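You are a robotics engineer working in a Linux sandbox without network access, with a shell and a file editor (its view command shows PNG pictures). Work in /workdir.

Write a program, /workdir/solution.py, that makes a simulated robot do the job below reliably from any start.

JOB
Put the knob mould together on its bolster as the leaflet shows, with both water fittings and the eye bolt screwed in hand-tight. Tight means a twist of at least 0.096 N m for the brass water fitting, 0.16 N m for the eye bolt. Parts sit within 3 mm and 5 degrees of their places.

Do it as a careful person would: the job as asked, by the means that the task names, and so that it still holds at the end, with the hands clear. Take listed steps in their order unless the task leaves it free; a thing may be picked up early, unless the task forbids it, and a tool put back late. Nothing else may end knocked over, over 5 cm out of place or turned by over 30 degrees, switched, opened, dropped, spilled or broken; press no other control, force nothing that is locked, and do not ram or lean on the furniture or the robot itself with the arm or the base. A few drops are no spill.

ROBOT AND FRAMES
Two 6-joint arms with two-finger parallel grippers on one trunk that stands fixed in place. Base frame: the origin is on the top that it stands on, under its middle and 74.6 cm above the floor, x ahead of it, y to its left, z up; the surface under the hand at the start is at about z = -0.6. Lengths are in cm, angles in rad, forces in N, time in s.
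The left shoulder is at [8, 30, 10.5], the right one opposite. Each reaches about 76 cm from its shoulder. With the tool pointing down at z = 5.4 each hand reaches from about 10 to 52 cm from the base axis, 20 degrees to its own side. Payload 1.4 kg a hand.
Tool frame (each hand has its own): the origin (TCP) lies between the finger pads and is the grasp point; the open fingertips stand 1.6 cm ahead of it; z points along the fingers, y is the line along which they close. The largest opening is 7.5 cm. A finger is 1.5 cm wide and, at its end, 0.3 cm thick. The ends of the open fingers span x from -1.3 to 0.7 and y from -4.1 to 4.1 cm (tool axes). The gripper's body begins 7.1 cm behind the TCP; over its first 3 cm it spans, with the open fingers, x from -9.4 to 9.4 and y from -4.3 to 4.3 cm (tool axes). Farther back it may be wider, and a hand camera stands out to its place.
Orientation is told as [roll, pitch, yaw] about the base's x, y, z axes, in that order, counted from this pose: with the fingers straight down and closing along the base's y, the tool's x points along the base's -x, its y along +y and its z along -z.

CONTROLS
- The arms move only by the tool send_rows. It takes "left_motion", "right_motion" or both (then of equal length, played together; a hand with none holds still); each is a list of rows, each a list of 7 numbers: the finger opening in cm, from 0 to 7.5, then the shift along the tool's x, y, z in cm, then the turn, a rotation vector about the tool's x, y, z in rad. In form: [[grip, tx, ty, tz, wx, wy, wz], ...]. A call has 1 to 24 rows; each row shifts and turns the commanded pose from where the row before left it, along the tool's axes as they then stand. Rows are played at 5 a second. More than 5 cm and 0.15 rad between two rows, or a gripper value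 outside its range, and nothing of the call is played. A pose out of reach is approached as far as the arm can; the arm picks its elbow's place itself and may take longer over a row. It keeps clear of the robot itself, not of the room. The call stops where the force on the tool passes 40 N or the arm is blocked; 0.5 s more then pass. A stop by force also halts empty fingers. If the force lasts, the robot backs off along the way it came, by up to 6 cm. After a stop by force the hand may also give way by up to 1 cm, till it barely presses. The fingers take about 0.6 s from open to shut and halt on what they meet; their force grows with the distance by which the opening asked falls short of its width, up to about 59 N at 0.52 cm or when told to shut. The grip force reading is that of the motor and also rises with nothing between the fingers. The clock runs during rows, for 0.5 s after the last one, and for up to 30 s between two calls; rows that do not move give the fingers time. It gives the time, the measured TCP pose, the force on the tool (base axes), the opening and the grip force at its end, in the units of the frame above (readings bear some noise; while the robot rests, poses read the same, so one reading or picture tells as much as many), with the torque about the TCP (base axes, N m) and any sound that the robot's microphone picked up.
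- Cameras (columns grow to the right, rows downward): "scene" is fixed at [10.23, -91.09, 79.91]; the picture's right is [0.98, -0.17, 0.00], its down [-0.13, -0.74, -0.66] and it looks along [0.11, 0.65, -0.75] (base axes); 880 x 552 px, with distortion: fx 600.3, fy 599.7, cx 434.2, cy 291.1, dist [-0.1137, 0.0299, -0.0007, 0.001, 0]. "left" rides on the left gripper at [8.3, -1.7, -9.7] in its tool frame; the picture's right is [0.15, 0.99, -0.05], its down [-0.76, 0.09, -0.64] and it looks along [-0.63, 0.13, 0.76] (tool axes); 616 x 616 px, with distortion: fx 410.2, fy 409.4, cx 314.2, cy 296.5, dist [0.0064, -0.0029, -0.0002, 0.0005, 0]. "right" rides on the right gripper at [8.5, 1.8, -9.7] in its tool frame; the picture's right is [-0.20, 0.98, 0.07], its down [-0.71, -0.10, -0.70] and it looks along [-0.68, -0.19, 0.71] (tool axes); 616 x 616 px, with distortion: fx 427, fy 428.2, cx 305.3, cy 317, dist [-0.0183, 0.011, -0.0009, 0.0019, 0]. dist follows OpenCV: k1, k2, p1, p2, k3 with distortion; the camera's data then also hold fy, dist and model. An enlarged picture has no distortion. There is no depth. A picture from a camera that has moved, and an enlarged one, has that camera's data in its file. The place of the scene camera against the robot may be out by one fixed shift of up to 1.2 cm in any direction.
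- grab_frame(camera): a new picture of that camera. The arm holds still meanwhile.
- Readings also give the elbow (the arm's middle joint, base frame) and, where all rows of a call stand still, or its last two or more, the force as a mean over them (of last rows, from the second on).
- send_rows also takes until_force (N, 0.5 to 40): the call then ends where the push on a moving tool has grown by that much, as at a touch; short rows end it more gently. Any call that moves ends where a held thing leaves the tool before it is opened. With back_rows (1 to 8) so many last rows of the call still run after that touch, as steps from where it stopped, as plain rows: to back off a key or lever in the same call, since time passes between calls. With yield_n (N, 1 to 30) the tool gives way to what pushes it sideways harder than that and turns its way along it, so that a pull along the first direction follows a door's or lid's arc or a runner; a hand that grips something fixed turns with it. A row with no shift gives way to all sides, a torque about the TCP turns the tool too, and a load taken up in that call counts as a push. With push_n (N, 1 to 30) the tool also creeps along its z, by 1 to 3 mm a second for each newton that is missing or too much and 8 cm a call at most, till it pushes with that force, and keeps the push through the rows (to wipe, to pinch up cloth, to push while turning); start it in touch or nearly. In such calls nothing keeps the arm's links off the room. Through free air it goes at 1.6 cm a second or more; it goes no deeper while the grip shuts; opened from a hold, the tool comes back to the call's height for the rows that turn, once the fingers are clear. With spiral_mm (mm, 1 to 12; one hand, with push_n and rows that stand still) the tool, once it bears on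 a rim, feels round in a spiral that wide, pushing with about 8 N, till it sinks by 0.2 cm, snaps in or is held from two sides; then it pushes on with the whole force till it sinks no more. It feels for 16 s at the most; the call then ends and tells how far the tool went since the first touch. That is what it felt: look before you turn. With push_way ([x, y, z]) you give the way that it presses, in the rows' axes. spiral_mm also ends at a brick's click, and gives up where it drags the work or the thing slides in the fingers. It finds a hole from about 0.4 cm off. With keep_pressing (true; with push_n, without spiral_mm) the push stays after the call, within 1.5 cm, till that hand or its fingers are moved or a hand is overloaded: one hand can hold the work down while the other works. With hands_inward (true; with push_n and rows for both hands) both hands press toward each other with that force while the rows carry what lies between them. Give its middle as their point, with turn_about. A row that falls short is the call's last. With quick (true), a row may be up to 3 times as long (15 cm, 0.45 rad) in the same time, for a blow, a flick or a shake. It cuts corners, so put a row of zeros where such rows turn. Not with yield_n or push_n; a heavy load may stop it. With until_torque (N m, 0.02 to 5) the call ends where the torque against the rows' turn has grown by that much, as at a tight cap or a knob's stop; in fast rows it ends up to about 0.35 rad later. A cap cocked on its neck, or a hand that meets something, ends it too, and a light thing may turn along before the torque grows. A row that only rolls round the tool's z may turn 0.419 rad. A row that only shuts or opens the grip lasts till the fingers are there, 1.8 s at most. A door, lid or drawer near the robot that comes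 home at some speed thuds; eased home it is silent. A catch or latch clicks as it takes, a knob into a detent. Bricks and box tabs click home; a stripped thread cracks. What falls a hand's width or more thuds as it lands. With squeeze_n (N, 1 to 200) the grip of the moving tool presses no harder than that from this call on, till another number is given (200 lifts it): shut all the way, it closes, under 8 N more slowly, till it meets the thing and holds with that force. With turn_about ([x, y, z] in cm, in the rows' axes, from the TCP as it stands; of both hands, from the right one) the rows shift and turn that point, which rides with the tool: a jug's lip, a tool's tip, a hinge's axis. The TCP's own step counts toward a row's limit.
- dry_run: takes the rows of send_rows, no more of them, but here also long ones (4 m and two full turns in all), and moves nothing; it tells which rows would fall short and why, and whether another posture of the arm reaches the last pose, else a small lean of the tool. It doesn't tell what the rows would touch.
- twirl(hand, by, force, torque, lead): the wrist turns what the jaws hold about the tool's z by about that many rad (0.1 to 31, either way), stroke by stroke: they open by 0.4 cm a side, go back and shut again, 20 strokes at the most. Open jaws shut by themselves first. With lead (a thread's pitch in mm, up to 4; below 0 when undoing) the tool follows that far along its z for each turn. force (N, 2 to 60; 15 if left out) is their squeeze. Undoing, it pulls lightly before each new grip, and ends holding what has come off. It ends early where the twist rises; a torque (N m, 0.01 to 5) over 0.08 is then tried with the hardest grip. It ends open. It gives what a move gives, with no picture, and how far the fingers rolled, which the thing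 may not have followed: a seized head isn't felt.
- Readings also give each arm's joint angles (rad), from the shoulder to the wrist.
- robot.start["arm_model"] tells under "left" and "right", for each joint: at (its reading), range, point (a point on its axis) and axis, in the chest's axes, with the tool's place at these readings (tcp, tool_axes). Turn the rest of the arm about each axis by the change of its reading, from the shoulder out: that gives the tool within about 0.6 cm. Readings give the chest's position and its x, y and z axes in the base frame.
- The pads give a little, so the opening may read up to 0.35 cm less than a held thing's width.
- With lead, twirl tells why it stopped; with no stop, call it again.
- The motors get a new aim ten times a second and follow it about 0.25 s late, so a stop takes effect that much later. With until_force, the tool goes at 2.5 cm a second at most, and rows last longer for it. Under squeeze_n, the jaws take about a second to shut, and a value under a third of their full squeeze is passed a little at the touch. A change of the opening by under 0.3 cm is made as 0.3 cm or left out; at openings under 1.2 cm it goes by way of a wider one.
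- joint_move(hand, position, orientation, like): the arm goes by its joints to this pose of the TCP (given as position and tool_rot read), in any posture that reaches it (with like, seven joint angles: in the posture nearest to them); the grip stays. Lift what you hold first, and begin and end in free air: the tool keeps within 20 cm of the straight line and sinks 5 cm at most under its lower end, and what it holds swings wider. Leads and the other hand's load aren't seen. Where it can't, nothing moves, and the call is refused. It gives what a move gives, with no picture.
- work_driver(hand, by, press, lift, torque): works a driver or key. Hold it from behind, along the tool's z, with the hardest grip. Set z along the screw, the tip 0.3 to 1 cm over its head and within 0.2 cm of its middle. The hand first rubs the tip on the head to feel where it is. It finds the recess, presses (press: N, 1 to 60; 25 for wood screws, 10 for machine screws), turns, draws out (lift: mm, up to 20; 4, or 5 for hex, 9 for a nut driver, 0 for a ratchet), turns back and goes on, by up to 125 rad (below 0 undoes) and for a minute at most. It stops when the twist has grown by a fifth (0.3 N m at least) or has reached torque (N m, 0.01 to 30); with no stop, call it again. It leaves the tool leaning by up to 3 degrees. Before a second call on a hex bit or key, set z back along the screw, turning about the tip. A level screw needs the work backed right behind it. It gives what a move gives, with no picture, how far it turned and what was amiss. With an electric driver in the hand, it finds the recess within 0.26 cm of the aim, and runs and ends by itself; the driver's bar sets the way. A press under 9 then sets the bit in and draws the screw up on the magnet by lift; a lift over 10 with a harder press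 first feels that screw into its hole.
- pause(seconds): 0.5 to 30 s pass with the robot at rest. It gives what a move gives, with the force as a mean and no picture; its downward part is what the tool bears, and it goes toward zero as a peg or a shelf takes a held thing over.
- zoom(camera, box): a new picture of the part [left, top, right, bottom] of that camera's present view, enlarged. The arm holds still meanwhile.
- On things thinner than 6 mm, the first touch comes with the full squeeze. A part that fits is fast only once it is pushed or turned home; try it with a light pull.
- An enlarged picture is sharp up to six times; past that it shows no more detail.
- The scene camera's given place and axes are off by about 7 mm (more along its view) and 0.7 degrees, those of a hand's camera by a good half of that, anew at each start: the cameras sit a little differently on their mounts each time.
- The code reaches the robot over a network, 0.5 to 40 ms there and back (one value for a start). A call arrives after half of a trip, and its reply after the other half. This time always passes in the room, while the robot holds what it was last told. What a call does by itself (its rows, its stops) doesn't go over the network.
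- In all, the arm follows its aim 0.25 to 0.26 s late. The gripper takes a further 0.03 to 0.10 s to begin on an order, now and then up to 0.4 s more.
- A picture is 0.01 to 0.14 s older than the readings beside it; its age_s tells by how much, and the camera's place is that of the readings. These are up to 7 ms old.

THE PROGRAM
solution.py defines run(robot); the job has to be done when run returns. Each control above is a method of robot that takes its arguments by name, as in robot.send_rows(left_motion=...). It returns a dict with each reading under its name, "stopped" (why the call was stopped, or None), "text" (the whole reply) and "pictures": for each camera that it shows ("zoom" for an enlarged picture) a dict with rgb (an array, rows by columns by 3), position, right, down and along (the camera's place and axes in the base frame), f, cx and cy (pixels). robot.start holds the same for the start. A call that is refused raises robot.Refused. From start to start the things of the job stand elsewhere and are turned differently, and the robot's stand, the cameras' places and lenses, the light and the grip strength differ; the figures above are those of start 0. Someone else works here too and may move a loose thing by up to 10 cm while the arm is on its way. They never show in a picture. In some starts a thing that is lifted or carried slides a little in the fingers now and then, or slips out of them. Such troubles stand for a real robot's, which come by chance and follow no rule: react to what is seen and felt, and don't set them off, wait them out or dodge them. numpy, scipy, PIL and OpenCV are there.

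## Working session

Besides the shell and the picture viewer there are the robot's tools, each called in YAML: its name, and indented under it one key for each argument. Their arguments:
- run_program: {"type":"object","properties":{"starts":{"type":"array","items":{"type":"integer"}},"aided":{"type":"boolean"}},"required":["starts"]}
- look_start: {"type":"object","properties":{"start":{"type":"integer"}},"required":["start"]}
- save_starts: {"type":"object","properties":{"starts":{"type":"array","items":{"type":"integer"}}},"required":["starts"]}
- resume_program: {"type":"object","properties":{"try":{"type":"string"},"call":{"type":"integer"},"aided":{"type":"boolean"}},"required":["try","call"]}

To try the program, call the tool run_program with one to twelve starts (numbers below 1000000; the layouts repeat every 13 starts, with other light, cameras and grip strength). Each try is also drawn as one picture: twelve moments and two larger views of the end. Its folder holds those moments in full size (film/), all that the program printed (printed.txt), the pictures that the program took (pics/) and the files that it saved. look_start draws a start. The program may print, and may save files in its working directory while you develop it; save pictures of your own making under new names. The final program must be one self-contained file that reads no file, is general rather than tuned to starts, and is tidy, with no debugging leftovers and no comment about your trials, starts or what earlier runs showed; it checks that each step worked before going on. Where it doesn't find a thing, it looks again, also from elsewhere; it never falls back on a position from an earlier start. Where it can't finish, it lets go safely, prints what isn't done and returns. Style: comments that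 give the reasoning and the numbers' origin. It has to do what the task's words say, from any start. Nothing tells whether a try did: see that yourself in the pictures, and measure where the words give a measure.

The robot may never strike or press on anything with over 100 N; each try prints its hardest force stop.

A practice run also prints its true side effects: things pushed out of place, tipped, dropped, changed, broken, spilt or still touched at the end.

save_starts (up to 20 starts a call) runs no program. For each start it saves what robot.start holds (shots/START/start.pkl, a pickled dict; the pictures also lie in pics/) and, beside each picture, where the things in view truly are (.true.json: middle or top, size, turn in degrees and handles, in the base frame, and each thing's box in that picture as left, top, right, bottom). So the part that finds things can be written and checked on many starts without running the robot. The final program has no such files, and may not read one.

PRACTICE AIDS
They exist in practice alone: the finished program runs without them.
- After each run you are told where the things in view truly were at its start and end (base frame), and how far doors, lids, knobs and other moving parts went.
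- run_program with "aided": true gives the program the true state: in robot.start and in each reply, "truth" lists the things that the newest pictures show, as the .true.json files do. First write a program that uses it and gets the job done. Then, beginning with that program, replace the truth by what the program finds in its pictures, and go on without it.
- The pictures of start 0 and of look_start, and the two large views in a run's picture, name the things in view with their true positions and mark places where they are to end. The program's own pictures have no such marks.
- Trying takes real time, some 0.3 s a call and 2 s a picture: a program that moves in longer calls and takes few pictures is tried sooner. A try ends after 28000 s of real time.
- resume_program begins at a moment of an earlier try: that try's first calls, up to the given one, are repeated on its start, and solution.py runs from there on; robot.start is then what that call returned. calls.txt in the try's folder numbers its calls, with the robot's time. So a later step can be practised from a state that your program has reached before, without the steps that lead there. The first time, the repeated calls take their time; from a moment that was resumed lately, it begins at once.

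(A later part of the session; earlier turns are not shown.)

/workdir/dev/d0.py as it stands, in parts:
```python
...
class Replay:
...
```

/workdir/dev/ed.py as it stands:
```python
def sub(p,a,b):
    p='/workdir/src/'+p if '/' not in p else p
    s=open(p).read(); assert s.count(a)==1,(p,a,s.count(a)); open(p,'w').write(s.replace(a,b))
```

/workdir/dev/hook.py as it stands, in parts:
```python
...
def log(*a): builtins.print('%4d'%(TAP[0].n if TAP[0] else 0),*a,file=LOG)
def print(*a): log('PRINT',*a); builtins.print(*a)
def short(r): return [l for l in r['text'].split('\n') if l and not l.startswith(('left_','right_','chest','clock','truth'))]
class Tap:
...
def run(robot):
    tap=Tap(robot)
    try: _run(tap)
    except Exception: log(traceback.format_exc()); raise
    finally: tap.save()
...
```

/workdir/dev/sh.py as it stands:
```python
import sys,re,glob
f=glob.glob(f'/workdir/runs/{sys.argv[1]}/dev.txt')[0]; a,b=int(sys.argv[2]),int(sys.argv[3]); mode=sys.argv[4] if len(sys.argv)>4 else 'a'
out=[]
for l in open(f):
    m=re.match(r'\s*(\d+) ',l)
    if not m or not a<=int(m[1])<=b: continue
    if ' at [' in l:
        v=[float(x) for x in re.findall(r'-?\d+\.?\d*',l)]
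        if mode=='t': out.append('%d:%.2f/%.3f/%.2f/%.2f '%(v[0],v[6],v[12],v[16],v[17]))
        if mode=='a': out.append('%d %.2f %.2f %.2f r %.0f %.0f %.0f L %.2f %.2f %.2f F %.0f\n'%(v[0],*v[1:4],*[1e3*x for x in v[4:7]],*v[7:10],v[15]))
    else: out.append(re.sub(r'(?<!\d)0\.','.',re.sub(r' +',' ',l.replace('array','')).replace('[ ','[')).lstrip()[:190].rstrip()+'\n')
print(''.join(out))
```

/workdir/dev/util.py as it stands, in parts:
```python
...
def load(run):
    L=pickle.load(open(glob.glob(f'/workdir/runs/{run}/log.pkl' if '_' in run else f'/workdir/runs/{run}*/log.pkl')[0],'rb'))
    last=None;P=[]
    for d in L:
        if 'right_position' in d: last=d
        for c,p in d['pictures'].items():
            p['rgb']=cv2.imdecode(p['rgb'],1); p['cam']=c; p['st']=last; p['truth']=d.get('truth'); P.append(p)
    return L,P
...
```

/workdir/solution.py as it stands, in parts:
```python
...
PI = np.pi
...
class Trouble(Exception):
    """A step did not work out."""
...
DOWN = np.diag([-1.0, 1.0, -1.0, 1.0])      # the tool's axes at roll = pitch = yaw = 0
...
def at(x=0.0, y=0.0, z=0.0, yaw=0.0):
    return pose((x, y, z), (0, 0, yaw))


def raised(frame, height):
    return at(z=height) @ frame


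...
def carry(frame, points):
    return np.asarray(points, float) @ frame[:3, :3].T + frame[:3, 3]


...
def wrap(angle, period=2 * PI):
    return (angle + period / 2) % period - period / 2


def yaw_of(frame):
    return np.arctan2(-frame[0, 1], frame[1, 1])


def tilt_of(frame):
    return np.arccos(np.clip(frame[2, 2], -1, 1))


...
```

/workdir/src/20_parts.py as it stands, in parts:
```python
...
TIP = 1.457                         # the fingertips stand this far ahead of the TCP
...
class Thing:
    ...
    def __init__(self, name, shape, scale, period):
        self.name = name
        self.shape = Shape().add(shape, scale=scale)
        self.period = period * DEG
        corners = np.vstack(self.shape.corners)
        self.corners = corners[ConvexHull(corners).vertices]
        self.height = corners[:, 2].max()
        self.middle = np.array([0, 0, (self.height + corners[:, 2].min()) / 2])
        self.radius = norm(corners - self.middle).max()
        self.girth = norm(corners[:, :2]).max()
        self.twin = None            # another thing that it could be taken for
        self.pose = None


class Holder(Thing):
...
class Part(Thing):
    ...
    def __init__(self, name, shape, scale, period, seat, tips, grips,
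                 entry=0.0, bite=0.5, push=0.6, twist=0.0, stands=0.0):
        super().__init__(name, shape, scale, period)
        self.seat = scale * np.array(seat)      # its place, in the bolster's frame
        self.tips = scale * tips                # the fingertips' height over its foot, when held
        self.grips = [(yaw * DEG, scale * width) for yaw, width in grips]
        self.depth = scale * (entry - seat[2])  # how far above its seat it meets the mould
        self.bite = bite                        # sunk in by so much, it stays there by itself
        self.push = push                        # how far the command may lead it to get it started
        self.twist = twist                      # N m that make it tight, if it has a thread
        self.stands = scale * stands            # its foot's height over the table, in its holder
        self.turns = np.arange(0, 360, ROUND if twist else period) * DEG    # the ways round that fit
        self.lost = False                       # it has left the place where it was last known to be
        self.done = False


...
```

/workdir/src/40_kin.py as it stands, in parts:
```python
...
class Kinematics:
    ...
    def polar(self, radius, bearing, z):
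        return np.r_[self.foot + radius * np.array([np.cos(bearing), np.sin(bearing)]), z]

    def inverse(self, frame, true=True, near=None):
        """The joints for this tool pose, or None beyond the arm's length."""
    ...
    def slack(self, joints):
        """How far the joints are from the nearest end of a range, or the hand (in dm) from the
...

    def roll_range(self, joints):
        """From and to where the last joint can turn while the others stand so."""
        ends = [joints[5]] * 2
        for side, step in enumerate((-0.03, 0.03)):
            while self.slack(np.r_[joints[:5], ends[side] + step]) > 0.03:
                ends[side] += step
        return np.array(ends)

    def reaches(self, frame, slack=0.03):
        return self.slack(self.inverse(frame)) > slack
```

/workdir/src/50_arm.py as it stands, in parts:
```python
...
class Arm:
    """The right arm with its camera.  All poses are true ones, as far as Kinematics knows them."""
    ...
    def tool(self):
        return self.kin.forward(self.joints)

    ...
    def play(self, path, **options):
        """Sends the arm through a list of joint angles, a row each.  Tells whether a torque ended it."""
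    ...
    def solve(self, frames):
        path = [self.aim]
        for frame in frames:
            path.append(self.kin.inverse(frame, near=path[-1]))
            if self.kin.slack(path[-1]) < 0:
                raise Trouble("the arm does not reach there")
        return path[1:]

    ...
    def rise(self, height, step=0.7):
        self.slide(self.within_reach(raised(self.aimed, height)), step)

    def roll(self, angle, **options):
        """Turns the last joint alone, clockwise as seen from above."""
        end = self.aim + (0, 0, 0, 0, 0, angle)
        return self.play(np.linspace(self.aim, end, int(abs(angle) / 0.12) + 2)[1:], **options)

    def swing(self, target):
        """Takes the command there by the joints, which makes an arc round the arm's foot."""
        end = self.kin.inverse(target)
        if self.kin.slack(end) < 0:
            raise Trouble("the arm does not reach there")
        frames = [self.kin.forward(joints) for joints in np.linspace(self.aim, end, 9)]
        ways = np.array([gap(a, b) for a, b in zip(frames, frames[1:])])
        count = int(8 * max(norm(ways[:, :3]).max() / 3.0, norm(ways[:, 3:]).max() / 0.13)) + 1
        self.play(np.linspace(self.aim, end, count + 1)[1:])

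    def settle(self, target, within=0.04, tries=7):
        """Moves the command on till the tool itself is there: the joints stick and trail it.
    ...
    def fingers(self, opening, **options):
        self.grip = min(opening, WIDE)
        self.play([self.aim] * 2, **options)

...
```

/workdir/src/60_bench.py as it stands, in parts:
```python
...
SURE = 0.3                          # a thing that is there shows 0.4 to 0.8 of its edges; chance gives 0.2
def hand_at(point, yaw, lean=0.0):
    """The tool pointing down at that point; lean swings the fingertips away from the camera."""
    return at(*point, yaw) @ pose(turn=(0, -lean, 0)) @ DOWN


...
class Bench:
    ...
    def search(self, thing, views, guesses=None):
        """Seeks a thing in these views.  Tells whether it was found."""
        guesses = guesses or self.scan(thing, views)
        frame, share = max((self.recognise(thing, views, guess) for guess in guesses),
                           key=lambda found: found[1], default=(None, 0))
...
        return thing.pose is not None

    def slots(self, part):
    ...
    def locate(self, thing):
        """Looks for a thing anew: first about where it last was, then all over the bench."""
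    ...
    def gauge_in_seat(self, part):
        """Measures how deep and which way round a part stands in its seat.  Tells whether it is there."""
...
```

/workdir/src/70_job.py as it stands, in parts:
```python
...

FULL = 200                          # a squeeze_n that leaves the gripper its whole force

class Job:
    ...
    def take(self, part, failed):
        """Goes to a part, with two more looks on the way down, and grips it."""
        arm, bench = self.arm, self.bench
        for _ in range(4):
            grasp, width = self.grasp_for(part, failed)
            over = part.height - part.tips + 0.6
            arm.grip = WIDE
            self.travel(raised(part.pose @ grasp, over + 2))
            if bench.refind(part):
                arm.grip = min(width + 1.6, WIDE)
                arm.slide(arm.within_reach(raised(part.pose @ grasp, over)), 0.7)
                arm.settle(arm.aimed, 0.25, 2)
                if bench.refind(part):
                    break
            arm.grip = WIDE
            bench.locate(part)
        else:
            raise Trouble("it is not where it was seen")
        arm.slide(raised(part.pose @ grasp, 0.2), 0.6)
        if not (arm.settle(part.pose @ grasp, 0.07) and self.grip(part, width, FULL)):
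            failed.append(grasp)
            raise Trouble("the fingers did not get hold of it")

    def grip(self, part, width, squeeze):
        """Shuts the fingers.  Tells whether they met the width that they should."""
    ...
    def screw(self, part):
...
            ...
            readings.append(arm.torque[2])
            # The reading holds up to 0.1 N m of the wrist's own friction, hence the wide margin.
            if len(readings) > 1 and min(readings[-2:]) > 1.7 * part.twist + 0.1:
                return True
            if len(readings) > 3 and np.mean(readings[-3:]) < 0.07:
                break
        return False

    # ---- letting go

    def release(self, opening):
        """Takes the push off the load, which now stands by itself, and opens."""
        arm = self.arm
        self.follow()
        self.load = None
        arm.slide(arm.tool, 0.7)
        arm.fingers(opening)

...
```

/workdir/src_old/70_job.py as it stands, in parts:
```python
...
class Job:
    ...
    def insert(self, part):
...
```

```bash
cd /workdir; sed -i 's/except Exception: log(traceback.format_exc()); raise/except Exception as e: log(traceback.format_exc()); print("CRASH",e)/' dev/hook.py; python dev/sh.py 020_start10 35 100 a | grep -v search | head -90; python dev/sh.py 020_start9 35 100 n | grep -v search | tail -32 | head -20
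```

```text
35 scale 1.0211286752183917 [-. .008 .022 -.005 .009 -.074 .007 -.044 -.034 -.002 -.004 -. .003 -.022] [33.847 -23.085 3.389 . . -1.54 ]
35 ===== IN water fitting clock 38.2 cpu 53
35 -- take
35 grasp [1.002 .504 1.552 1.08 1.545 .454] lean .00 1.7359187478712659
35 -- travel
36 [send_rows] ["right joints allow a turn about the tool's z of: [1.571, -2.618]"]
37 [send_rows] ["right joints allow a turn about the tool's z of: [1.571, -2.618]"]
38 [send_rows] ["right joints allow a turn about the tool's z of: [1.571, -2.618]"]
39 refind True [-.099 -.031 .17 . . -. ] share .64/216
40 [send_rows] ["right joints allow a turn about the tool's z of: [1.571, -2.618]"]
41 [send_rows] ["right joints allow a turn about the tool's z of: [1.571, -2.618]"]
42 refind True [-.022 -.034 .005 . . . ] share .67/216
43 [send_rows] ["right joints allow a turn about the tool's z of: [1.571, -2.618]"]
44 [send_rows] ["right joints allow a turn about the tool's z of: [1.571, -2.618]"]
45 [send_rows] ["right joints allow a turn about the tool's z of: [1.571, -2.618]"]
46 [send_rows] ["right joints allow a turn about the tool's z of: [1.571, -2.618]"]
46 grip True 1.63 1.74 53.2
46 -- lift
47 [send_rows] ["right joints allow a turn about the tool's z of: [1.571, -2.618]"]
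47 lift 5.93 lead .44 F -0 1.63
48 [send_rows] ["right joints allow a turn about the tool's z of: [1.571, -2.618]"]
48 lift 6.94 lead .43 F -1 1.63
49 regard [-. .007 -.062 .004 -.012 -.001] share .56/187 op 1.63
49 -- start
49 -- travel
50 [send_rows] ["right joints allow a turn about the tool's z of: [1.571, -2.618]"]
51 [send_rows] ["right joints allow a turn about the tool's z of: [1.571, -2.618]"]
52 [send_rows] ["right joints allow a turn about the tool's z of: [2.094, -2.094]"]
53 [send_rows] ["right joints allow a turn about the tool's z of: [2.094, -2.094]"]
54 regard [.006 .006 -.013 -.001 -.002 -.001] share .52/187 op 1.63
55 mould [.004 -.157 .059 -. -.001 -.001] share .66/376
56 [send_rows] ["right joints allow a turn about the tool's z of: [2.094, -2.094]"]
56 -0.07 -0.07 1.65 r 8 0 2097 L 0.08 -0.05 -0.08 F 0
57 [send_rows] ["right joints allow a turn about the tool's z of: [2.094, -2.094]"]
57 0.01 -0.03 1.31 r -1 3 2092 L 0.10 -0.03 0.01 F 0
58 regard [.007 -.001 -.004 . .001 .001] share .56/187 op 1.63
59 mould [-.013 -.03 .012 . . -.001] share .66/349
60 [send_rows] ["right joints allow a turn about the tool's z of: [2.094, -2.094]"]
60 0.02 0.09 1.11 r -1 -4 2094 L 0.01 -0.02 -0.03 F -0
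61 [send_rows] ["right joints allow a turn about the tool's z of: [2.094, -2.094]"]
61 0.12 -0.06 0.96 r -4 1 2094 L 0.07 0.09 0.09 F -1
62 [send_rows] ["right joints allow a turn about the tool's z of: [2.094, -2.094]"]
62 0.01 -0.13 0.99 r -4 1 2097 L 0.18 0.08 0.16 F -0
63 [send_rows] ["right joints allow a turn about the tool's z of: [2.094, -2.094]"]
63 0.07 0.06 1.05 r -1 -1 2094 L 0.11 0.14 0.17 F -0
64 [send_rows] ["right joints allow a turn about the tool's z of: [2.094, -2.094]"]
64 -0.09 0.12 1.13 r 3 -4 2095 L 0.01 0.04 0.11 F 0
65 [send_rows] ["right joints allow a turn about the tool's z of: [2.094, -2.094]"]
65 -0.01 0.15 1.11 r 3 -4 2093 L -0.12 0.04 0.07 F -0
66 [send_rows] ["right joints allow a turn about the tool's z of: [2.094, -2.094]"]
66 -0.02 -0.09 1.06 r -2 4 2094 L -0.02 0.02 0.09 F -1
66 -- lower
67 [send_rows] ["right joints allow a turn about the tool's z of: [2.094, -2.094]"]
67 0.06 -0.07 0.95 r -3 3 2094 L -0.00 0.10 -0.00 F -1
68 [send_rows] ["right joints allow a turn about the tool's z of: [2.094, -2.094]"]
68 0.05 0.01 0.82 r 1 0 2092 L -0.04 0.12 -0.07 F 0
69 [send_rows] ["right joints allow a turn about the tool's z of: [2.094, -2.094]"]
69 -0.02 -0.06 0.55 r 3 1 2093 L 0.03 0.08 -0.00 F -2
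70 [send_rows] ["right joints allow a turn about the tool's z of: [2.094, -2.094]"]
70 -0.03 -0.04 0.53 r 5 -1 2093 L 0.04 0.06 -0.18 F 2
71 [send_rows] ["right joints allow a turn about the tool's z of: [2.094, -2.094]"]
71 -0.03 -0.02 0.52 r 5 -1 2093 L 0.04 0.05 -0.37 F 3
72 [send_rows] ["right joints allow a turn about the tool's z of: [2.094, -2.094]"]
72 -0.02 -0.02 0.51 r 5 -1 2093 L 0.05 0.05 -0.56 F 4
72 -- screw
73 [send_rows] ["right joints allow a turn about the tool's z of: [.0, -4.189]"]
73 -0.43 -0.31 0.21 r -140 -242 208 L 2.91 5.73 -0.31 F 10
74 [send_rows] ["right joints allow a turn about the tool's z of: [.175, -4.189]"]
75 [send_rows] ["right joints allow a turn about the tool's z of: [.175, -4.189]"]
76 [send_rows] ["right joints allow a turn about the tool's z of: [3.142, -1.047]"]
77 [send_rows] ["right joints allow a turn about the tool's z of: [3.491, -.698]"]
78 mould [-.082 .141 .012 -.007 .002 .007] share .68/383
79 gauge True .32 share .30/77
80 [send_rows] ["right joints allow a turn about the tool's z of: [3.665, -.524]"]
81 [send_rows] ["right joints allow a turn about the tool's z of: [3.665, -.698]"]
82 [send_rows] ["right joints allow a turn about the tool's z of: [3.491, -.698]"]
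83 [send_rows] ["right joints allow a turn about the tool's z of: [3.491, -.698]"]
83 grip True 1.67 1.74 13.9
84 [send_rows] ["right joints allow a turn about the tool's z of: [3.491, -.698]"]
84 -0.21 0.09 0.30 r 5 6 381 L -0.12 0.03 -0.23 F 1
85 [send_rows] ["right joints allow a turn about the tool's z of: [.698, -3.491]", 'stopped in row 22 (right hand): the held thing left the tool; the commanded pose is now the measured one']
85 !! play stopped in row 22 (right hand): the held thing left the tool; the commanded pose is now the measured one
85 !! screw stopped in row 22 (right hand): the held thing left the tool; the commanded pose is now the measured one
85 PRINT The IN water fitting: stopped in row 22 (right hand): the held thing left the tool; the commanded pose is now the measured one.
85 -- back_off
86 [send_rows] ["right joints allow a turn about the tool's z of: [.698, -3.491]"]
87 [send_rows] ["right joints allow a turn about the tool's z of: [.698, -3.491]"]
88 [send_rows] ["right joints allow a turn about the tool's z of: [.698, -3.491]"]
88 LOCATE IN water fitting
89 [send_rows] ["right joints allow a turn about the tool's z of: [.698, -3.491]"]
77 [send_rows] ["right joints allow a turn about the tool's z of: [.873, -3.316]"]
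78 [send_rows] ["right joints allow a turn about the tool's z of: [.873, -3.491]"]
79 [send_rows] ["right joints allow a turn about the tool's z of: [.873, -3.316]"]
80 [send_rows] ["right joints allow a turn about the tool's z of: [.873, -3.316]"]
81 [send_rows] ["right joints allow a turn about the tool's z of: [3.316, -1.047]"]
82 mould [.016 .058 .013 -.007 -.002 .008] share .53/447
83 gauge False .31 share .00/0
83 !! screw it left its thread
83 PRINT The IN water fitting: it left its thread.
83 -- back_off
84 [send_rows] ["right joints allow a turn about the tool's z of: [3.316, -1.047]"]
85 [send_rows] ["right joints allow a turn about the tool's z of: [3.316, -1.047]"]
86 [send_rows] ["right joints allow a turn about the tool's z of: [3.316, -1.047]"]
86 -- take
86 grasp [.57 .207 1.928 1.118 1.714 .206] lean .00 1.81940124036071
86 -- travel
87 [send_rows] ["right joints allow a turn about the tool's z of: [1.92, -2.443]"]
88 refind False [. . . . . .] share .15/216
88 LOCATE IN water fitting
89 [send_rows] ["right joints allow a turn about the tool's z of: [1.92, -2.269]"]
```

```bash
cd /workdir; sed -i "s/('left_','right_','chest','clock','truth')/('left_','right_','right joints','chest','clock','truth')/" dev/hook.py; sed -i "s/    if not m or not/    if 'joints allow' in l and 'stopped' not in l: continue\n    if not m or not/" dev/sh.py; cd dev; python - <<'E'
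import pickle,numpy as np
L=pickle.load(open('/workdir/runs/020_start10/log.pkl','rb'))
for n in (72,73,74,75,84,85):
    d=L[n]; print(n,{k:v for k,v in d['args'].items() if k!='right_motion'},len(d['args']['right_motion']),np.round(d['args']['right_motion'][0],4),d['right_position'],d['right_tool_rot'],d['right_joint angles'],d['right_force'],d['right_opening'])
L=pickle.load(open('/workdir/runs/014_start3/log.pkl','rb'))
for n,d in enumerate(L[:110]):
    if 'until_torque' in d['args']: print(n,len(d['args']['right_motion']),np.round(d['args']['right_motion'][0],4),L[n-1]['right_position'],d['right_position'],d['right_tool_rot'])
print(L[0]['arm_model']['right'])
E
grep -n "def roll" -A12 ../src_old/*.py; grep -n "def screw" -A40 ../src_old/70*.py; grep -n "def play" -A18 ../src_old/50*.py
```

```text
72 {} 2 [ 0.     -0.0045 -0.0085  0.1012  0.0005  0.0009 -0.0003] [28.84, -17.53, 5.71] [0.017, 0.007, 0.476] [0.487, 0.164, 0.0, 1.922, 1.063, 1.553, 0.01] [0.4, -0.3, 4.1] 1.63
73 {'until_torque': 0.08, 'squeeze_n': 15} 16 [ 0.     -0.0312  0.5241  0.      0.     -0.      0.1194] [29.29, -16.84, 5.3] [-0.15, -0.206, -1.394] [0.454, 0.157, 0.0, 1.937, 1.251, 1.724, 1.88] [-2.0, -10.4, 10.0] 1.79
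74 {} 10 [ 0.     -0.5283 -0.3665 -0.0168  0.0126 -0.0216 -0.002 ] [29.23, -17.33, 5.32] [-0.155, -0.218, -1.396] [0.447, 0.154, 0.0, 1.941, 1.258, 1.737, 1.876] [0.1, 1.3, 2.1] 1.79
75 {} 2 [3.2014 0.     0.     0.     0.     0.     0.    ] [28.77, -17.37, 5.45] [-0.173, -0.218, -1.388] [0.45, 0.152, 0.0, 1.939, 1.278, 1.731, 1.876] [-0.1, -1.1, 4.1] 3.15
84 {} 1 [ 0.      0.0024 -0.0012  0.3021 -0.     -0.     -0.    ] [28.54, -17.7, 5.62] [-0.007, -0.021, 1.921] [0.653, 0.007, 0.0, 2.093, 1.03, 1.553, -1.269] [0.7, -1.1, 1.0] 1.67
85 {'until_torque': 0.08, 'squeeze_n': 15} 24 [ 0.     -0.0302  0.5155  0.      0.     -0.      0.1174] [23.13, -11.24, 5.45] [0.014, 0.005, -0.569] [0.66, 0.005, 0.0, 2.105, 1.019, 1.56, 1.229] [0.3, 0.5, -0.2] 0.0
62 16 [ 0.     -0.01    0.038  -0.0045 -0.0015  0.0003  0.113 ] [29.84, -22.27, 5.76] [29.82, -21.91, 5.37] [-0.1, 0.02, -1.604]
71 24 [ 0.000e+00 -3.090e-02  6.300e-03 -3.850e-02 -1.000e-04 -5.000e-04
  1.159e-01] [29.92, -22.6, 5.42] [29.82, -21.97, 5.5] [-0.091, 0.043, -1.216]
72 2 [ 0.000e+00 -1.050e-02  5.000e-03  4.040e-02 -1.000e-04  3.000e-04
  1.159e-01] [29.82, -21.97, 5.5] [29.82, -21.96, 5.42] [-0.099, 0.024, -1.452]
82 24 [ 0.     -0.0078  0.0183 -0.0383  0.0004 -0.0007  0.1175] [29.94, -22.62, 5.33] [29.79, -21.96, 5.47] [-0.075, 0.044, -1.102]
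83 3 [0.000e+00 1.130e-02 2.110e-02 3.780e-02 2.000e-04 1.000e-04 1.175e-01] [29.79, -21.96, 5.47] [29.78, -21.92, 5.34] [-0.087, 0.016, -1.454]
92 24 [ 0.000e+00 -2.320e-02  1.700e-03 -4.000e-02  1.000e-04 -9.000e-04
  1.168e-01] [29.93, -22.64, 5.27] [29.81, -22.01, 5.43] [-0.08, 0.05, -1.093]
93 3 [ 0.000e+00 -3.000e-03  4.800e-03  3.840e-02 -1.000e-04 -1.000e-04
  1.168e-01] [29.81, -22.01, 5.43] [29.76, -21.89, 5.29] [-0.089, 0.024, -1.443]
102 24 [ 0.000e+00 -1.410e-02 -2.000e-04 -4.020e-02  3.000e-04 -1.000e-04
  1.172e-01] [29.94, -22.56, 5.37] [29.82, -21.98, 5.56] [-0.08, 0.048, -1.096]
103 3 [0.000e+00 5.900e-03 3.700e-03 3.790e-02 1.000e-04 6.000e-04 1.172e-01] [29.82, -21.98, 5.56] [29.81, -22.01, 5.44] [-0.096, 0.019, -1.445]
{'at': [-1.02573, 0.02653, 0.0, 1.81113, 1.30812, 1.57533, -1.02032], 'range': [[-2.58309, 3.01942], [-1.53589, 2.05949], [0.0, 0.0], [0.03491, 3.05433], [-1.53589, 1.53589], [0.03491, 3.10669], [-2.05949, 2.05949]], 'point': [[6.0, -30.0, -4.09], [7.04, -31.71, 0.0], [7.04, -31.71, 0.0], [7.4, -32.31, 26.39], [20.48, -53.87, 25.72], [22.5, -57.22, 18.3], [20.43, -53.84, 14.79]], 'axis': [[0.0, 0.0, 1.0], [0.8551, 0.5184, 0.0], [0.0, 0.0, 0.0], [0.8551, 0.5184, 0.0], [0.8551, 0.5184, 0.0], [-0.5184, 0.8551, 0.0043], [-0.0062, 0.0013, -1.0]], 'slides': [False, False, False, False, False, False, False], 'tcp': [15.95, -53.8, 1.72], 'tool_axes': [[-1.0, 0.0055, 0.0062], [0.0055, 1.0, 0.0013], [-0.0062, 0.0013, -1.0]]}
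152:    def screw(self, part):
153-        arm, bench = self.arm, self.bench
154-        axis = carry(bench.bolster, part.seat)
155-        period, width = part.grips[1]
156-        for _ in range(20):
157-            angle = 1.9 - arm.aim[5]
158-            if self.wind(axis, angle, 0.1 * angle / (2 * PI), until_torque=0.08, squeeze_n=15):
159-                if self.tighten(part, axis):
160-                    return
161-            self.unload()
162-            arm.fingers(2 * norm(part.corners[:, :2]).max() + 1.2)
163-            self.wind(axis, -period * np.floor((arm.aim[5] + 1.9) / period))
164-            bench.refind(part)
165-            yaw = yaw_of(arm.tool) + wrap(yaw_of(part.pose) - yaw_of(arm.tool), period)
166-            arm.settle(hand_at(carry(part.pose, (0, 0, part.tips + TIP)), yaw), 0.08)
167-            self.load, self.held = part, inv(arm.tool) @ part.pose
168-            arm.fingers(0, squeeze_n=15)
169-            arm.slide(raised(arm.aimed, -0.3))
170-        raise Trouble("it did not get tight")
171-
172-    def tighten(self, part, axis):
173-        """Turns on in small steps with the full grip.  Tells whether the thread got tight."""
174-        arm, readings = self.arm, []
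175-        arm.fingers(0, squeeze_n=200)
176-        while arm.aim[5] < 1.98:
177-            self.wind(axis, 0.035 if max(readings, default=0) < 2 * part.twist else 0.015)
178-            readings.append(arm.torque[2])
179-            # The reading holds up to 0.1 N m of the wrist's own friction, hence the wide margin.
180-            if len(readings) > 1 and min(readings[-2:]) > 1.7 * part.twist + 0.1:
181-                return True
182-            if len(readings) > 3 and np.mean(readings[-3:]) < 0.07:
183-                break
184-        return False
185-
186-    def unload(self):
187-        """Takes the push off the load, which now stands by itself."""
188-        arm = self.arm
189-        self.load.pose, self.load = arm.tool @ self.held, None
190-        arm.slide(arm.tool, 0.5)
191-
192-    def let_go(self, part):
41:    def play(self, path, **options):
42-        """Sends the arm through a list of joint angles, a row each.  Gives why it stopped, if it did."""
43-        for first in range(0, len(path), 24):
44-            piece = list(path[first:first + 24])
45-            frames = [self.kin.forward(joints, False) for joints in [self.aim] + piece]
46-            rows = [[float(self.grip), *to_six(inv(a) @ b).tolist()] for a, b in zip(frames, frames[1:])]
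47-            reply = self.robot.send_rows(right_motion=rows, **options)
48-            self.note(reply)
49-            stopped = reply["stopped"] or ("out of reach" if "out of reach" in reply["text"] else None)
50-            self.aim = self.joints if stopped else piece[-1]
51-            if stopped:
52-                return stopped
53-        return None
54-
55-    def solve(self, frames):
56-        path = [self.aim]
57-        for frame in frames:
58-            path.append(self.kin.inverse(frame, near=path[-1]))
59-            if self.kin.slack(path[-1]) < 0:
```

```bash
cd /workdir; grep -n "def wind" -A16 src_old/70*.py; python dev/sh.py 014_start3 60 104 a | head -40
```

```text
144:    def wind(self, axis, angle, sink=0.0, step=0.12, **options):
145-        """Turns the commanded pose about the upright through axis, clockwise, sinking meanwhile."""
146-        arm = self.arm
147-        count = int(abs(angle) / step) + 1
148-        start = at(*-axis) @ arm.aimed
149-        shares = np.arange(1, count + 1) / count
150-        return arm.play(arm.solve([at(*axis) @ at(z=-sink * share, yaw=-angle * share) @ start for share in shares]), **options)
151-
152-    def screw(self, part):
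153-        arm, bench = self.arm, self.bench
154-        axis = carry(bench.bolster, part.seat)
155-        period, width = part.grips[1]
156-        for _ in range(20):
157-            angle = 1.9 - arm.aim[5]
158-            if self.wind(axis, angle, 0.1 * angle / (2 * PI), until_torque=0.08, squeeze_n=15):
159-                if self.tighten(part, axis):
160-                    return
60 -0.01 -0.01 0.45 r -2 -4 2 L -0.10 0.10 -0.36 F 3
61 -0.04 -0.02 0.45 r -2 -4 2 L -0.09 0.06 -0.76 F 5
61 -- screw
62 -0.07 0.05 0.38 r -16 -1 -1790 L 0.05 0.03 -0.71 F 7
67 refind True [-.051 -.112 .058 -.011 -.006 .009] share .54/219
69 -0.00 0.03 0.43 r 2 3 -1778 L -0.17 0.06 0.09 F -0
70 -0.03 0.04 0.42 r 2 5 -1778 L -0.19 0.04 -0.21 F 2
72 0.08 0.04 0.36 r -9 -0 1506 L 0.12 0.04 -0.19 F -0
77 refind True [.006 .025 -.034 .005 -.008 .014] share .59/216
80 -0.01 0.03 0.31 r 3 6 1520 L -0.01 -0.03 -0.07 F 1
81 -0.04 0.03 0.32 r 5 6 1522 L -0.01 -0.06 -0.38 F 3
83 0.05 0.05 0.24 r 12 2 -1641 L -0.04 0.08 -0.35 F 2
88 refind True [.012 -.005 .022 .011 .005 .006] share .61/220
90 0.06 0.05 0.22 r 4 1 -1628 L -0.16 0.12 -0.02 F 1
91 0.02 0.04 0.22 r 5 3 -1626 L -0.16 0.08 -0.32 F 1
93 -0.01 -0.02 0.15 r -1 6 1517 L 0.14 -0.07 -0.30 F 2
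98 refind True [.042 -.069 .122 -.003 -.004 -.002] share .59/219
100 0.03 0.01 0.33 r 2 1 1517 L -0.09 0.03 -0.01 F 1
101 0.02 0.01 0.31 r 2 1 1517 L -0.10 0.01 -0.29 F 4
103 0.02 0.08 0.26 r 4 -2 -1630 L 0.02 0.03 -0.29 F 2
```

```bash
cd /workdir; python - <<'E'
import sys,re; sys.path.insert(0,'dev')
from ed import *
s=open('src/40_kin.py').read(); a=s.index('    def roll_range'); b=s.index('    def reaches'); open('src/40_kin.py','w').write(s[:a]+s[b:])
s=open('src/50_arm.py').read(); a=s.index('    def roll('); b=s.index('    def swing')
open('src/50_arm.py','w').write(s[:a]+'''    def rolled(self, angle):
        """The command, turned clockwise about the upright through the tool."""
        return at(*self.tool[:3, 3], -angle) @ at(*-self.tool[:3, 3]) @ self.aimed

    def roll_room(self, way):
        """How far the hand can still turn clockwise (way 1) or back (way -1)."""
        angle, joints = -0.04, self.aim
        while self.kin.slack(joints) > min(0.03, self.kin.slack(self.aim) - 0.001):
            angle += 0.04
            joints = self.kin.inverse(self.rolled(way * (angle + 0.04)), near=joints)
        return angle

    def roll(self, angle, pitch=0.0, **options):
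        angles = np.linspace(0, angle, int(abs(angle) / 0.12) + 2)[1:]
        return self.play(self.solve([raised(self.rolled(a), -pitch * a / (2 * PI)) for a in angles]), **options)

'''+s[b:])
s=open('src/70_job.py').read(); a=s.index('    def screw('); b=s.index('    # ---- letting go')
open('src/70_job.py','w').write(s[:a]+'''    def screw(self, part):
        """Runs a started thread down stroke by stroke, with a light grip and push."""
        arm, bench = self.arm, self.bench
        for _ in range(36):         # the threads take up to 5 turns, and a stroke makes 60 to 180 degrees
            if tilt_of(arm.tool @ DOWN) < 0.06:
                stroke = max(arm.roll_room(1) - 0.1, 0)
                if arm.roll(stroke, PITCH, until_torque=0.08, squeeze_n=15) and self.tighten(part):
                    return
            self.release(2 * part.girth + 1.2)
            arm.roll(-part.period * np.floor(arm.roll_room(-1) / part.period))
            if not bench.gauge_in_seat(part):
                raise Trouble("it left its thread")
            back = wrap(yaw_of(part.pose) - yaw_of(arm.tool), part.period)
            back -= part.period * (back > arm.roll_room(-1))
            target = hand_at(carry(part.pose, (0, 0, part.tips + TIP)), yaw_of(arm.tool) + back)
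            if abs(back) > 0.1:
                arm.roll(-back)
            if not (arm.settle(target, 0.1, 4) and self.grip(part, part.grips[0][1], 15)):
                raise Trouble("the fingers did not get hold of it again")
            arm.rise(-0.3)
        raise Trouble("it did not get tight")

    def tighten(self, part):
        """Turns on in small steps with the full grip.  Tells whether the thread got tight."""
        arm, readings = self.arm, []
        arm.fingers(0, squeeze_n=FULL)
        room = arm.roll_room(1)
        while room > 0.02:
            step = 0.035 if max(readings, default=0) < 2 * part.twist else 0.015
            arm.roll(step)
            room -= step
            readings.append(arm.torque[2])
            # The reading holds up to 0.1 N m of the wrist's own friction, hence the wide margin.
            if len(readings) > 1 and min(readings[-2:]) > 1.7 * part.twist + 0.1:
                return True
            if len(readings) > 3 and np.mean(readings[-3:]) < 0.07:
                break
        return False

'''+s[b:])
sub('70_job.py','FULL = 200 ','PITCH = 0.1                         # of the threads\nFULL = 200 ')
sub('60_bench.py','''        thing.pose = at(*frame[:3, 3], yaw_of(frame)) if share > SURE else None
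''','''        thing.pose = at(*frame[:3, 3], yaw_of(frame)) if share > SURE else None
        thing.lost = thing.pose is None
''')
sub('70_job.py','''                    bench.locate(part)
                    part.lost = False
''','''                    bench.locate(part)
''')
sub('20_parts.py','''        self.lost = False                       # it has left the place where it was last known to be
''','')
sub('20_parts.py','''        self.pose = None
''','''        self.pose = None
        self.lost = False           # it is not where it was last known to be
''')
E
cat src/*.py dev/hook.py > solution.py; cd dev; python - <<'E'
from d0 import *
import time
a=Arm(Replay('014_start0'))
for r in (14.6,16,20,25,30,35):
  for t in (0.9,-.9):
    a.aim=a.joints=a.kin.inverse(hand_at(a.kin.polar(r,0,5),t)); t0=time.time(); print(r,t,'%.2f %.2f'%(a.roll_room(1),a.roll_room(-1)),'%.2f'%(time.time()-t0))
E
```

```text
14.6 0.9 0.32 1.40 0.06
14.6 -0.9 1.40 0.72 0.07
16 0.9 0.60 1.36 0.06
16 -0.9 1.36 1.00 0.08
20 0.9 3.12 1.32 0.14
20 -0.9 1.32 3.12 0.14
25 0.9 3.08 1.28 0.13
25 -0.9 1.28 3.08 0.13
30 0.9 3.04 1.24 0.13
30 -0.9 1.24 3.04 0.13
35 0.9 3.04 1.24 0.13
35 -0.9 1.24 3.04 0.13
```

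run_program:
  starts: [0,3,8,10]
  aided: true

```text
start 0: the program ran to its end; ended at 1360 s after 1044 calls; force stops 0; side effects: none; picture: runs/021_start0/film.png
truly, at the start (base frame, cm): thick guide pillar middle [24.6, -10.4, 2.8], turned -93.0 degrees; round knob core middle [33.1, -11.0, 1.2], turned -67.0 degrees; oblong cap core middle [32.7, -5.7, 1.2], turned -13.0 degrees; cavity plate middle [14.7, -46.6, 0.8], turned -108.0 degrees; sprue bush middle [25.4, -42.3, 1.9], turned -93.0 degrees; locating ring middle [27.5, -60.2, 0.0], turned -118.0 degrees; brass water fitting middle [24.9, -4.5, 1.7], turned -93.0 degrees; eye bolt middle [25.1, -47.8, 3.8], turned -93.0 degrees; crate middle [39.3, 27.3, 2.7], turned -4.0 degrees; leaflet middle [52.1, -35.6, 11.8], turned -72.0 degrees; mould bolster middle [25.6, -28.5, 1.1], turned -92.0 degrees; crate middle [69.4, 20.1, 5.8], turned -91.0 degrees
truly, at the end (base frame, cm): thick guide pillar middle [25.9, -22.9, 3.8], turned -63.0 degrees; thin guide pillar middle [25.4, -34.2, 3.4], turned 119.0 degrees; cavity plate middle [25.6, -28.5, 4.2], turned -92.0 degrees; sprue bush middle [25.6, -28.5, 5.0], turned -52.0 degrees; locating ring middle [25.6, -28.5, 6.2], turned -10.0 degrees; brass water fitting middle [20.8, -23.5, 3.6], turned 109.0 degrees; brass water fitting middle [20.4, -33.2, 3.6], turned 68.0 degrees; eye bolt middle [30.7, -28.7, 4.2], turned -75.0 degrees; crate middle [39.3, 27.3, 2.7], turned -4.0 degrees; mould bolster middle [25.7, -28.5, 1.1], turned -92.0 degrees; leaflet middle [52.1, -35.6, 11.8], turned -72.0 degrees; crate middle [69.4, 20.1, 5.8], turned -91.0 degrees
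The mould is put together.

start 3: the program ran to its end; ended at 1536 s after 906 calls; force stops 0; side effects: none; picture: runs/021_start3/film.png
truly, at the start (base frame, cm): thick guide pillar middle [22.4, -12.2, 3.5], turned -95.0 degrees; thin guide pillar middle [28.6, -12.7, 3.1], turned -95.0 degrees; round knob core middle [37.2, -5.2, 1.8], turned -89.0 degrees; oblong cap core middle [36.3, -12.4, 1.8], turned 41.0 degrees; cavity plate middle [15.8, -49.1, 1.3], turned -76.0 degrees; sprue bush middle [28.5, -44.2, 2.5], turned -95.0 degrees; locating ring middle [33.3, -61.9, 0.5], turned -85.0 degrees; brass water fitting middle [29.1, -6.4, 2.4], turned -95.0 degrees; brass water fitting middle [22.9, -5.9, 2.4], turned -95.0 degrees; eye bolt middle [28.0, -50.0, 4.6], turned -95.0 degrees; crate middle [44.9, 28.8, 3.6], turned -5.0 degrees; crate middle [34.2, -80.6, 3.6], turned -34.0 degrees; mould bolster middle [33.2, -28.6, 1.7], turned -110.0 degrees; crate middle [74.8, 16.9, 10.4], turned -93.0 degrees
truly, at the end (base frame, cm): thick guide pillar middle [35.2, -22.8, 4.6], turned -70.0 degrees; thin guide pillar middle [31.2, -34.3, 4.2], turned 140.0 degrees; cavity plate middle [33.2, -28.6, 5.0], turned -109.0 degrees; sprue bush middle [33.2, -28.6, 5.9], turned -49.0 degrees; locating ring middle [33.2, -28.5, 7.1], turned -134.0 degrees; brass water fitting middle [26.3, -31.6, 4.4], turned 118.0 degrees; brass water fitting middle [29.9, -21.8, 4.4], turned 139.0 degrees; eye bolt middle [38.3, -30.4, 5.0], turned 84.0 degrees; crate middle [44.9, 28.8, 3.6], turned -5.0 degrees; mould bolster middle [33.2, -28.6, 1.7], turned -110.0 degrees; leaflet middle [58.0, -30.9, 14.0], turned -80.0 degrees;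 crate middle [74.8, 16.9, 10.4], turned -93.0 degrees
The mould is put together.

start 8: the program ran to its end; ended at 1515 s after 981 calls; force stops 0; side effects: none; picture: runs/021_start8/film.png
truly, at the start (base frame, cm): 
truly, at the end (base frame, cm): 
The oblong core: stopped in row 5 (right hand): the held thing left the tool; the commanded pose is now the measured one.
The thick pillar: stopped in row 4 (right hand): the held thing left the tool; the commanded pose is now the measured one.
The mould is put together.

start 10: the program ran to its end; ended at 1866 s after 1154 calls; force stops 0; side effects: none; picture: runs/021_start10/film.png
truly, at the start (base frame, cm): thick guide pillar middle [24.1, -5.4, 3.5], turned -84.0 degrees; thin guide pillar middle [30.2, -4.7, 3.1], turned -84.0 degrees; round knob core middle [44.5, 4.1, 1.8], turned -64.0 degrees; oblong cap core middle [42.4, -1.6, 1.8], turned 43.0 degrees; cavity plate middle [19.5, -42.7, 1.3], turned -101.0 degrees; sprue bush middle [35.9, -35.9, 2.5], turned -84.0 degrees; locating ring middle [32.3, -51.6, 0.6], turned -92.0 degrees; brass water fitting middle [29.5, 1.3, 2.3], turned -84.0 degrees; brass water fitting middle [23.5, 0.7, 2.3], turned -84.0 degrees; eye bolt middle [36.5, -41.6, 4.5], turned -84.0 degrees; crate middle [37.4, 36.7, 3.6], turned 3.0 degrees; crate middle [67.5, 29.1, 5.9], turned -84.0 degrees; crate middle [46.4, -71.5, 3.6], turned -22.0 degrees; mould bolster middle [34.5, -22.5, 1.7], turned -88.0 degrees
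truly, at the end (base frame, cm): thick guide pillar middle [34.2, -16.6, 4.5], turned -110.0 degrees; cavity plate middle [34.5, -22.5, 4.9], turned -88.0 degrees; sprue bush middle [35.7, -41.2, 4.5], turned -13.0 degrees; locating ring middle [32.3, -51.6, 0.6], turned -92.0 degrees; brass water fitting middle [29.4, -27.8, 4.3], turned -68.0 degrees; brass water fitting middle [29.0, -17.7, 4.3], turned -48.0 degrees; eye bolt middle [39.8, -22.3, 4.9], turned 77.0 degrees; crate middle [37.4, 36.7, 3.6], turned 3.0 degrees; mould bolster middle [34.5, -22.5, 1.7], turned -88.0 degrees; crate middle [67.5, 29.1, 5.9], turned -84.0 degrees; leaflet middle [59.9, -25.6, 12.3], turned -77.0 degrees
The eye bolt: it left its thread.
The thick pillar: it is not seen in the fingers.
The sprue bush: stopped in row 4 (right hand): the held thing left the tool; the commanded pose is now the measured one.
The sprue bush: the sprue bush was not found.
The sprue bush: the sprue bush was not found.
The sprue bush: the sprue bush was not found.
The sprue bush: the sprue bush was not found.
The sprue bush: the sprue bush was not found.
The sprue bush: the sprue bush was not found.
Stopped: the sprue bush could not be seated.  Not done: sprue bush, locating ring
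```

```bash
cd /workdir; for s in 0 3 8 10; do echo == $s; grep -E "DONE|PRINT|=====" runs/021_start$s/dev.txt | grep -v "not found" | sed 's/array//g; s/  */ /g; s/0\././g' | cut -c1-170 | awk '/=====/{printf "%s ",$(NF-2); next}{print}'; done; ls runs/021_start10/film
```

```text
== 0
36.8  199 DONE IN water fitting [-.012 .013 .014 -. -.001 -.684] [(([-4.966, -5.218, -.926]), 201, 0)]
305.0  474 DONE OUT water fitting [-.008 .009 -.013 .001 . -1.387] [(([-4.966, -5.218, -.926]), 201, 0), (([ 5.023, -5.281, -.926]), 160, 0)]
636.0  678 DONE eye bolt [ . .014 -.034 . -.002 -2.832] [(([ .026, 5.149, -1.132]), 17, 0)]
1011.0  729 DONE round core [-.003 -.009 .019 -.001 -.001 1.578] [(([-2.472, .017, -2.161]), 0, 0)]
1059.3  789 DONE oblong core [-.003 -.008 .027 -. .001 -3.132] [(([ 2.574, -.013, -2.161]), 0, 0)]
1121.8  838 DONE thick pillar [ .014 -.003 -.013 -. -.001 2.09 ] [(([-5.766, .005, -2.161]), 29, 0)]
1167.4  885 DONE thin pillar [-.008 .002 -.01 -.001 -.001 -1.037] [(([ 5.872, -.104, -2.161]), 211, 0)]
1213.4  947 DONE cavity plate [-.004 -.014 .014 .001 . .008] [(([., ., .]), 0, 0)]
1268.2  993 DONE sprue bush [-.023 -.003 -.001 .004 -.002 -2.417] [(([ .004, -.103, .103]), 40, 0)]
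1309.8 1042 DONE locating ring [-.031 -.024 -.009 .001 .002 -2.759] [(([ .004, -.103, 2.778]), 82, 0)]
1042 PRINT The mould is put together.
== 3
39.5  158 DONE IN water fitting [-.013 .009 .005 -.001 -. .146] [(([-18.532, -1.901, -2.762]), 15, 0), (([-5.011, -5.168, -.857]), 249, 0)]
265.7  274 DONE OUT water fitting [-.008 -.019 .022 . -. -.214] [(([ 5.022, -5.165, -.857]), 228, 0), (([-5.011, -5.168, -.857]), 249, 0)]
441.2  489 DONE eye bolt [-.002 .011 -.049 -.003 -. .244] [(([-.05 , 5.151, -1.143]), 194, 0)]
807.6  544 DONE round core [-.009 -.012 .022 -.001 -.002 1.578] [(([-2.531, -.009, -2.19 ]), 1, 0)]
861.8  602 DONE oblong core [-.002 -.004 .023 -. .001 -3.13 ] [(([ 2.441, -.024, -2.19 ]), 181, 0)]
915.2  695 DONE thick pillar [ .013 -.006 .022 -.001 .001 2.08 ] [(([-5.875, -.01 , -2.19 ]), 41, 0)]
1329.7  742 DONE thin pillar [-.015 .003 .001 -. -.001 -.379] [(([ 5.753, .067, -2.19 ]), 250, 0)]
1376.7  807 DONE cavity plate [-.017 -.003 .082 -. -. .007] [(([., ., .]), 1, 0)]
1439.8  854 DONE sprue bush [-.012 -.013 .002 .003 .001 -2.073] [(([. , . , .095]), 61, 0)]
1485.6  904 DONE locating ring [-.009 -.045 .006 .002 -.001 1.063] [(([-.089, -.033, 2.762]), -24, 0)]
 904 PRINT The mould is put together.
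== 8
37.6  186 DONE IN water fitting [-.013 .007 .008 . -. -2.901] None
306.3  307 DONE OUT water fitting [-.014 -.005 .029 -.001 .001 3.038] None
509.3  527 DONE eye bolt [-.006 .008 -.022 . -.002 -2.487] None
882.7  577 DONE round core [ .009 .006 .024 .001 -.001 -3.138] None
929.4  597 PRINT The oblong core: stopped in row 5 (right hand): the held thing left the tool; the commanded pose is now the measured one.
 654 DONE oblong core [ .013 -.015 .02 .001 -.002 3.141] None
1006.6  700 PRINT The thick pillar: stopped in row 4 (right hand): the held thing left the tool; the commanded pose is now the measured one.
 769 DONE thick pillar [ .009 -.008 .032 .001 -.002 2.072] None
1317.4  822 DONE thin pillar [-.016 .006 -.017 -.001 -.002 -.342] None
1367.7  881 DONE cavity plate [-.025 .004 .042 . -.001 -.001] None
1421.6  930 DONE sprue bush [-.016 -.012 .053 .003 . -2.095] None
1466.9  979 DONE locating ring [ .001 -.034 .004 .002 -.002 2.786] None
 979 PRINT The mould is put together.
== 10
38.6  192 DONE IN water fitting [ .006 -.013 .005 -. -.001 2.786] [(([-23.591, -4.102, -2.855]), 4, 0), (([-4.912, -5.247, -.886]), 40, 0)]
308.4  335 DONE OUT water fitting [-.012 .01 .012 -. .001 2.435] [(([ 5.04 , -5.201, -.886]), 20, 0), (([-4.912, -5.247, -.886]), 40, 0)]
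527.9  415 PRINT The eye bolt: it left its thread.
 579 DONE eye bolt [-.002 -.005 -.018 -.001 . -.265] [(([-.015, 5.222, -1.182]), 165, 0)]
903.5  640 DONE round core [-.021 .001 .029 -.001 -. 1.57 ] [(([-2.463, -.012, -2.265]), 0, 0)]
959.5  692 DONE oblong core [ .007 -.011 .025 .001 . 3.139] [(([ 2.562, .009, -2.265]), 180, 0)]
1007.1  722 PRINT The thick pillar: it is not seen in the fingers.
 795 DONE thick pillar [ .005 -.009 -.025 .001 -. 1.095] [(([-5.714, .002, -2.265]), -22, 0)]
1412.0  851 DONE thin pillar [-.012 .006 .009 . -.001 -.367] [(([ 5.813, -.006, -2.265]), 252, 0)]
1464.6  906 DONE cavity plate [-.008 .009 .04 -.001 -.002 .004] [(([., ., .]), 0, 0)]
1516.5  922 PRINT The sprue bush: stopped in row 4 (right hand): the held thing left the tool; the commanded pose is now the measured one.
1152 PRINT Stopped: the sprue bush could not be seated. Not done: sprue bush, locating ring
00_0s.png
01_76s.png
02_112s.png
03_192s.png
04_308s.png
05_426s.png
06_652s.png
07_854s.png
08_1053s.png
09_1312s.png
10_1534s.png
11_1866s.png
```

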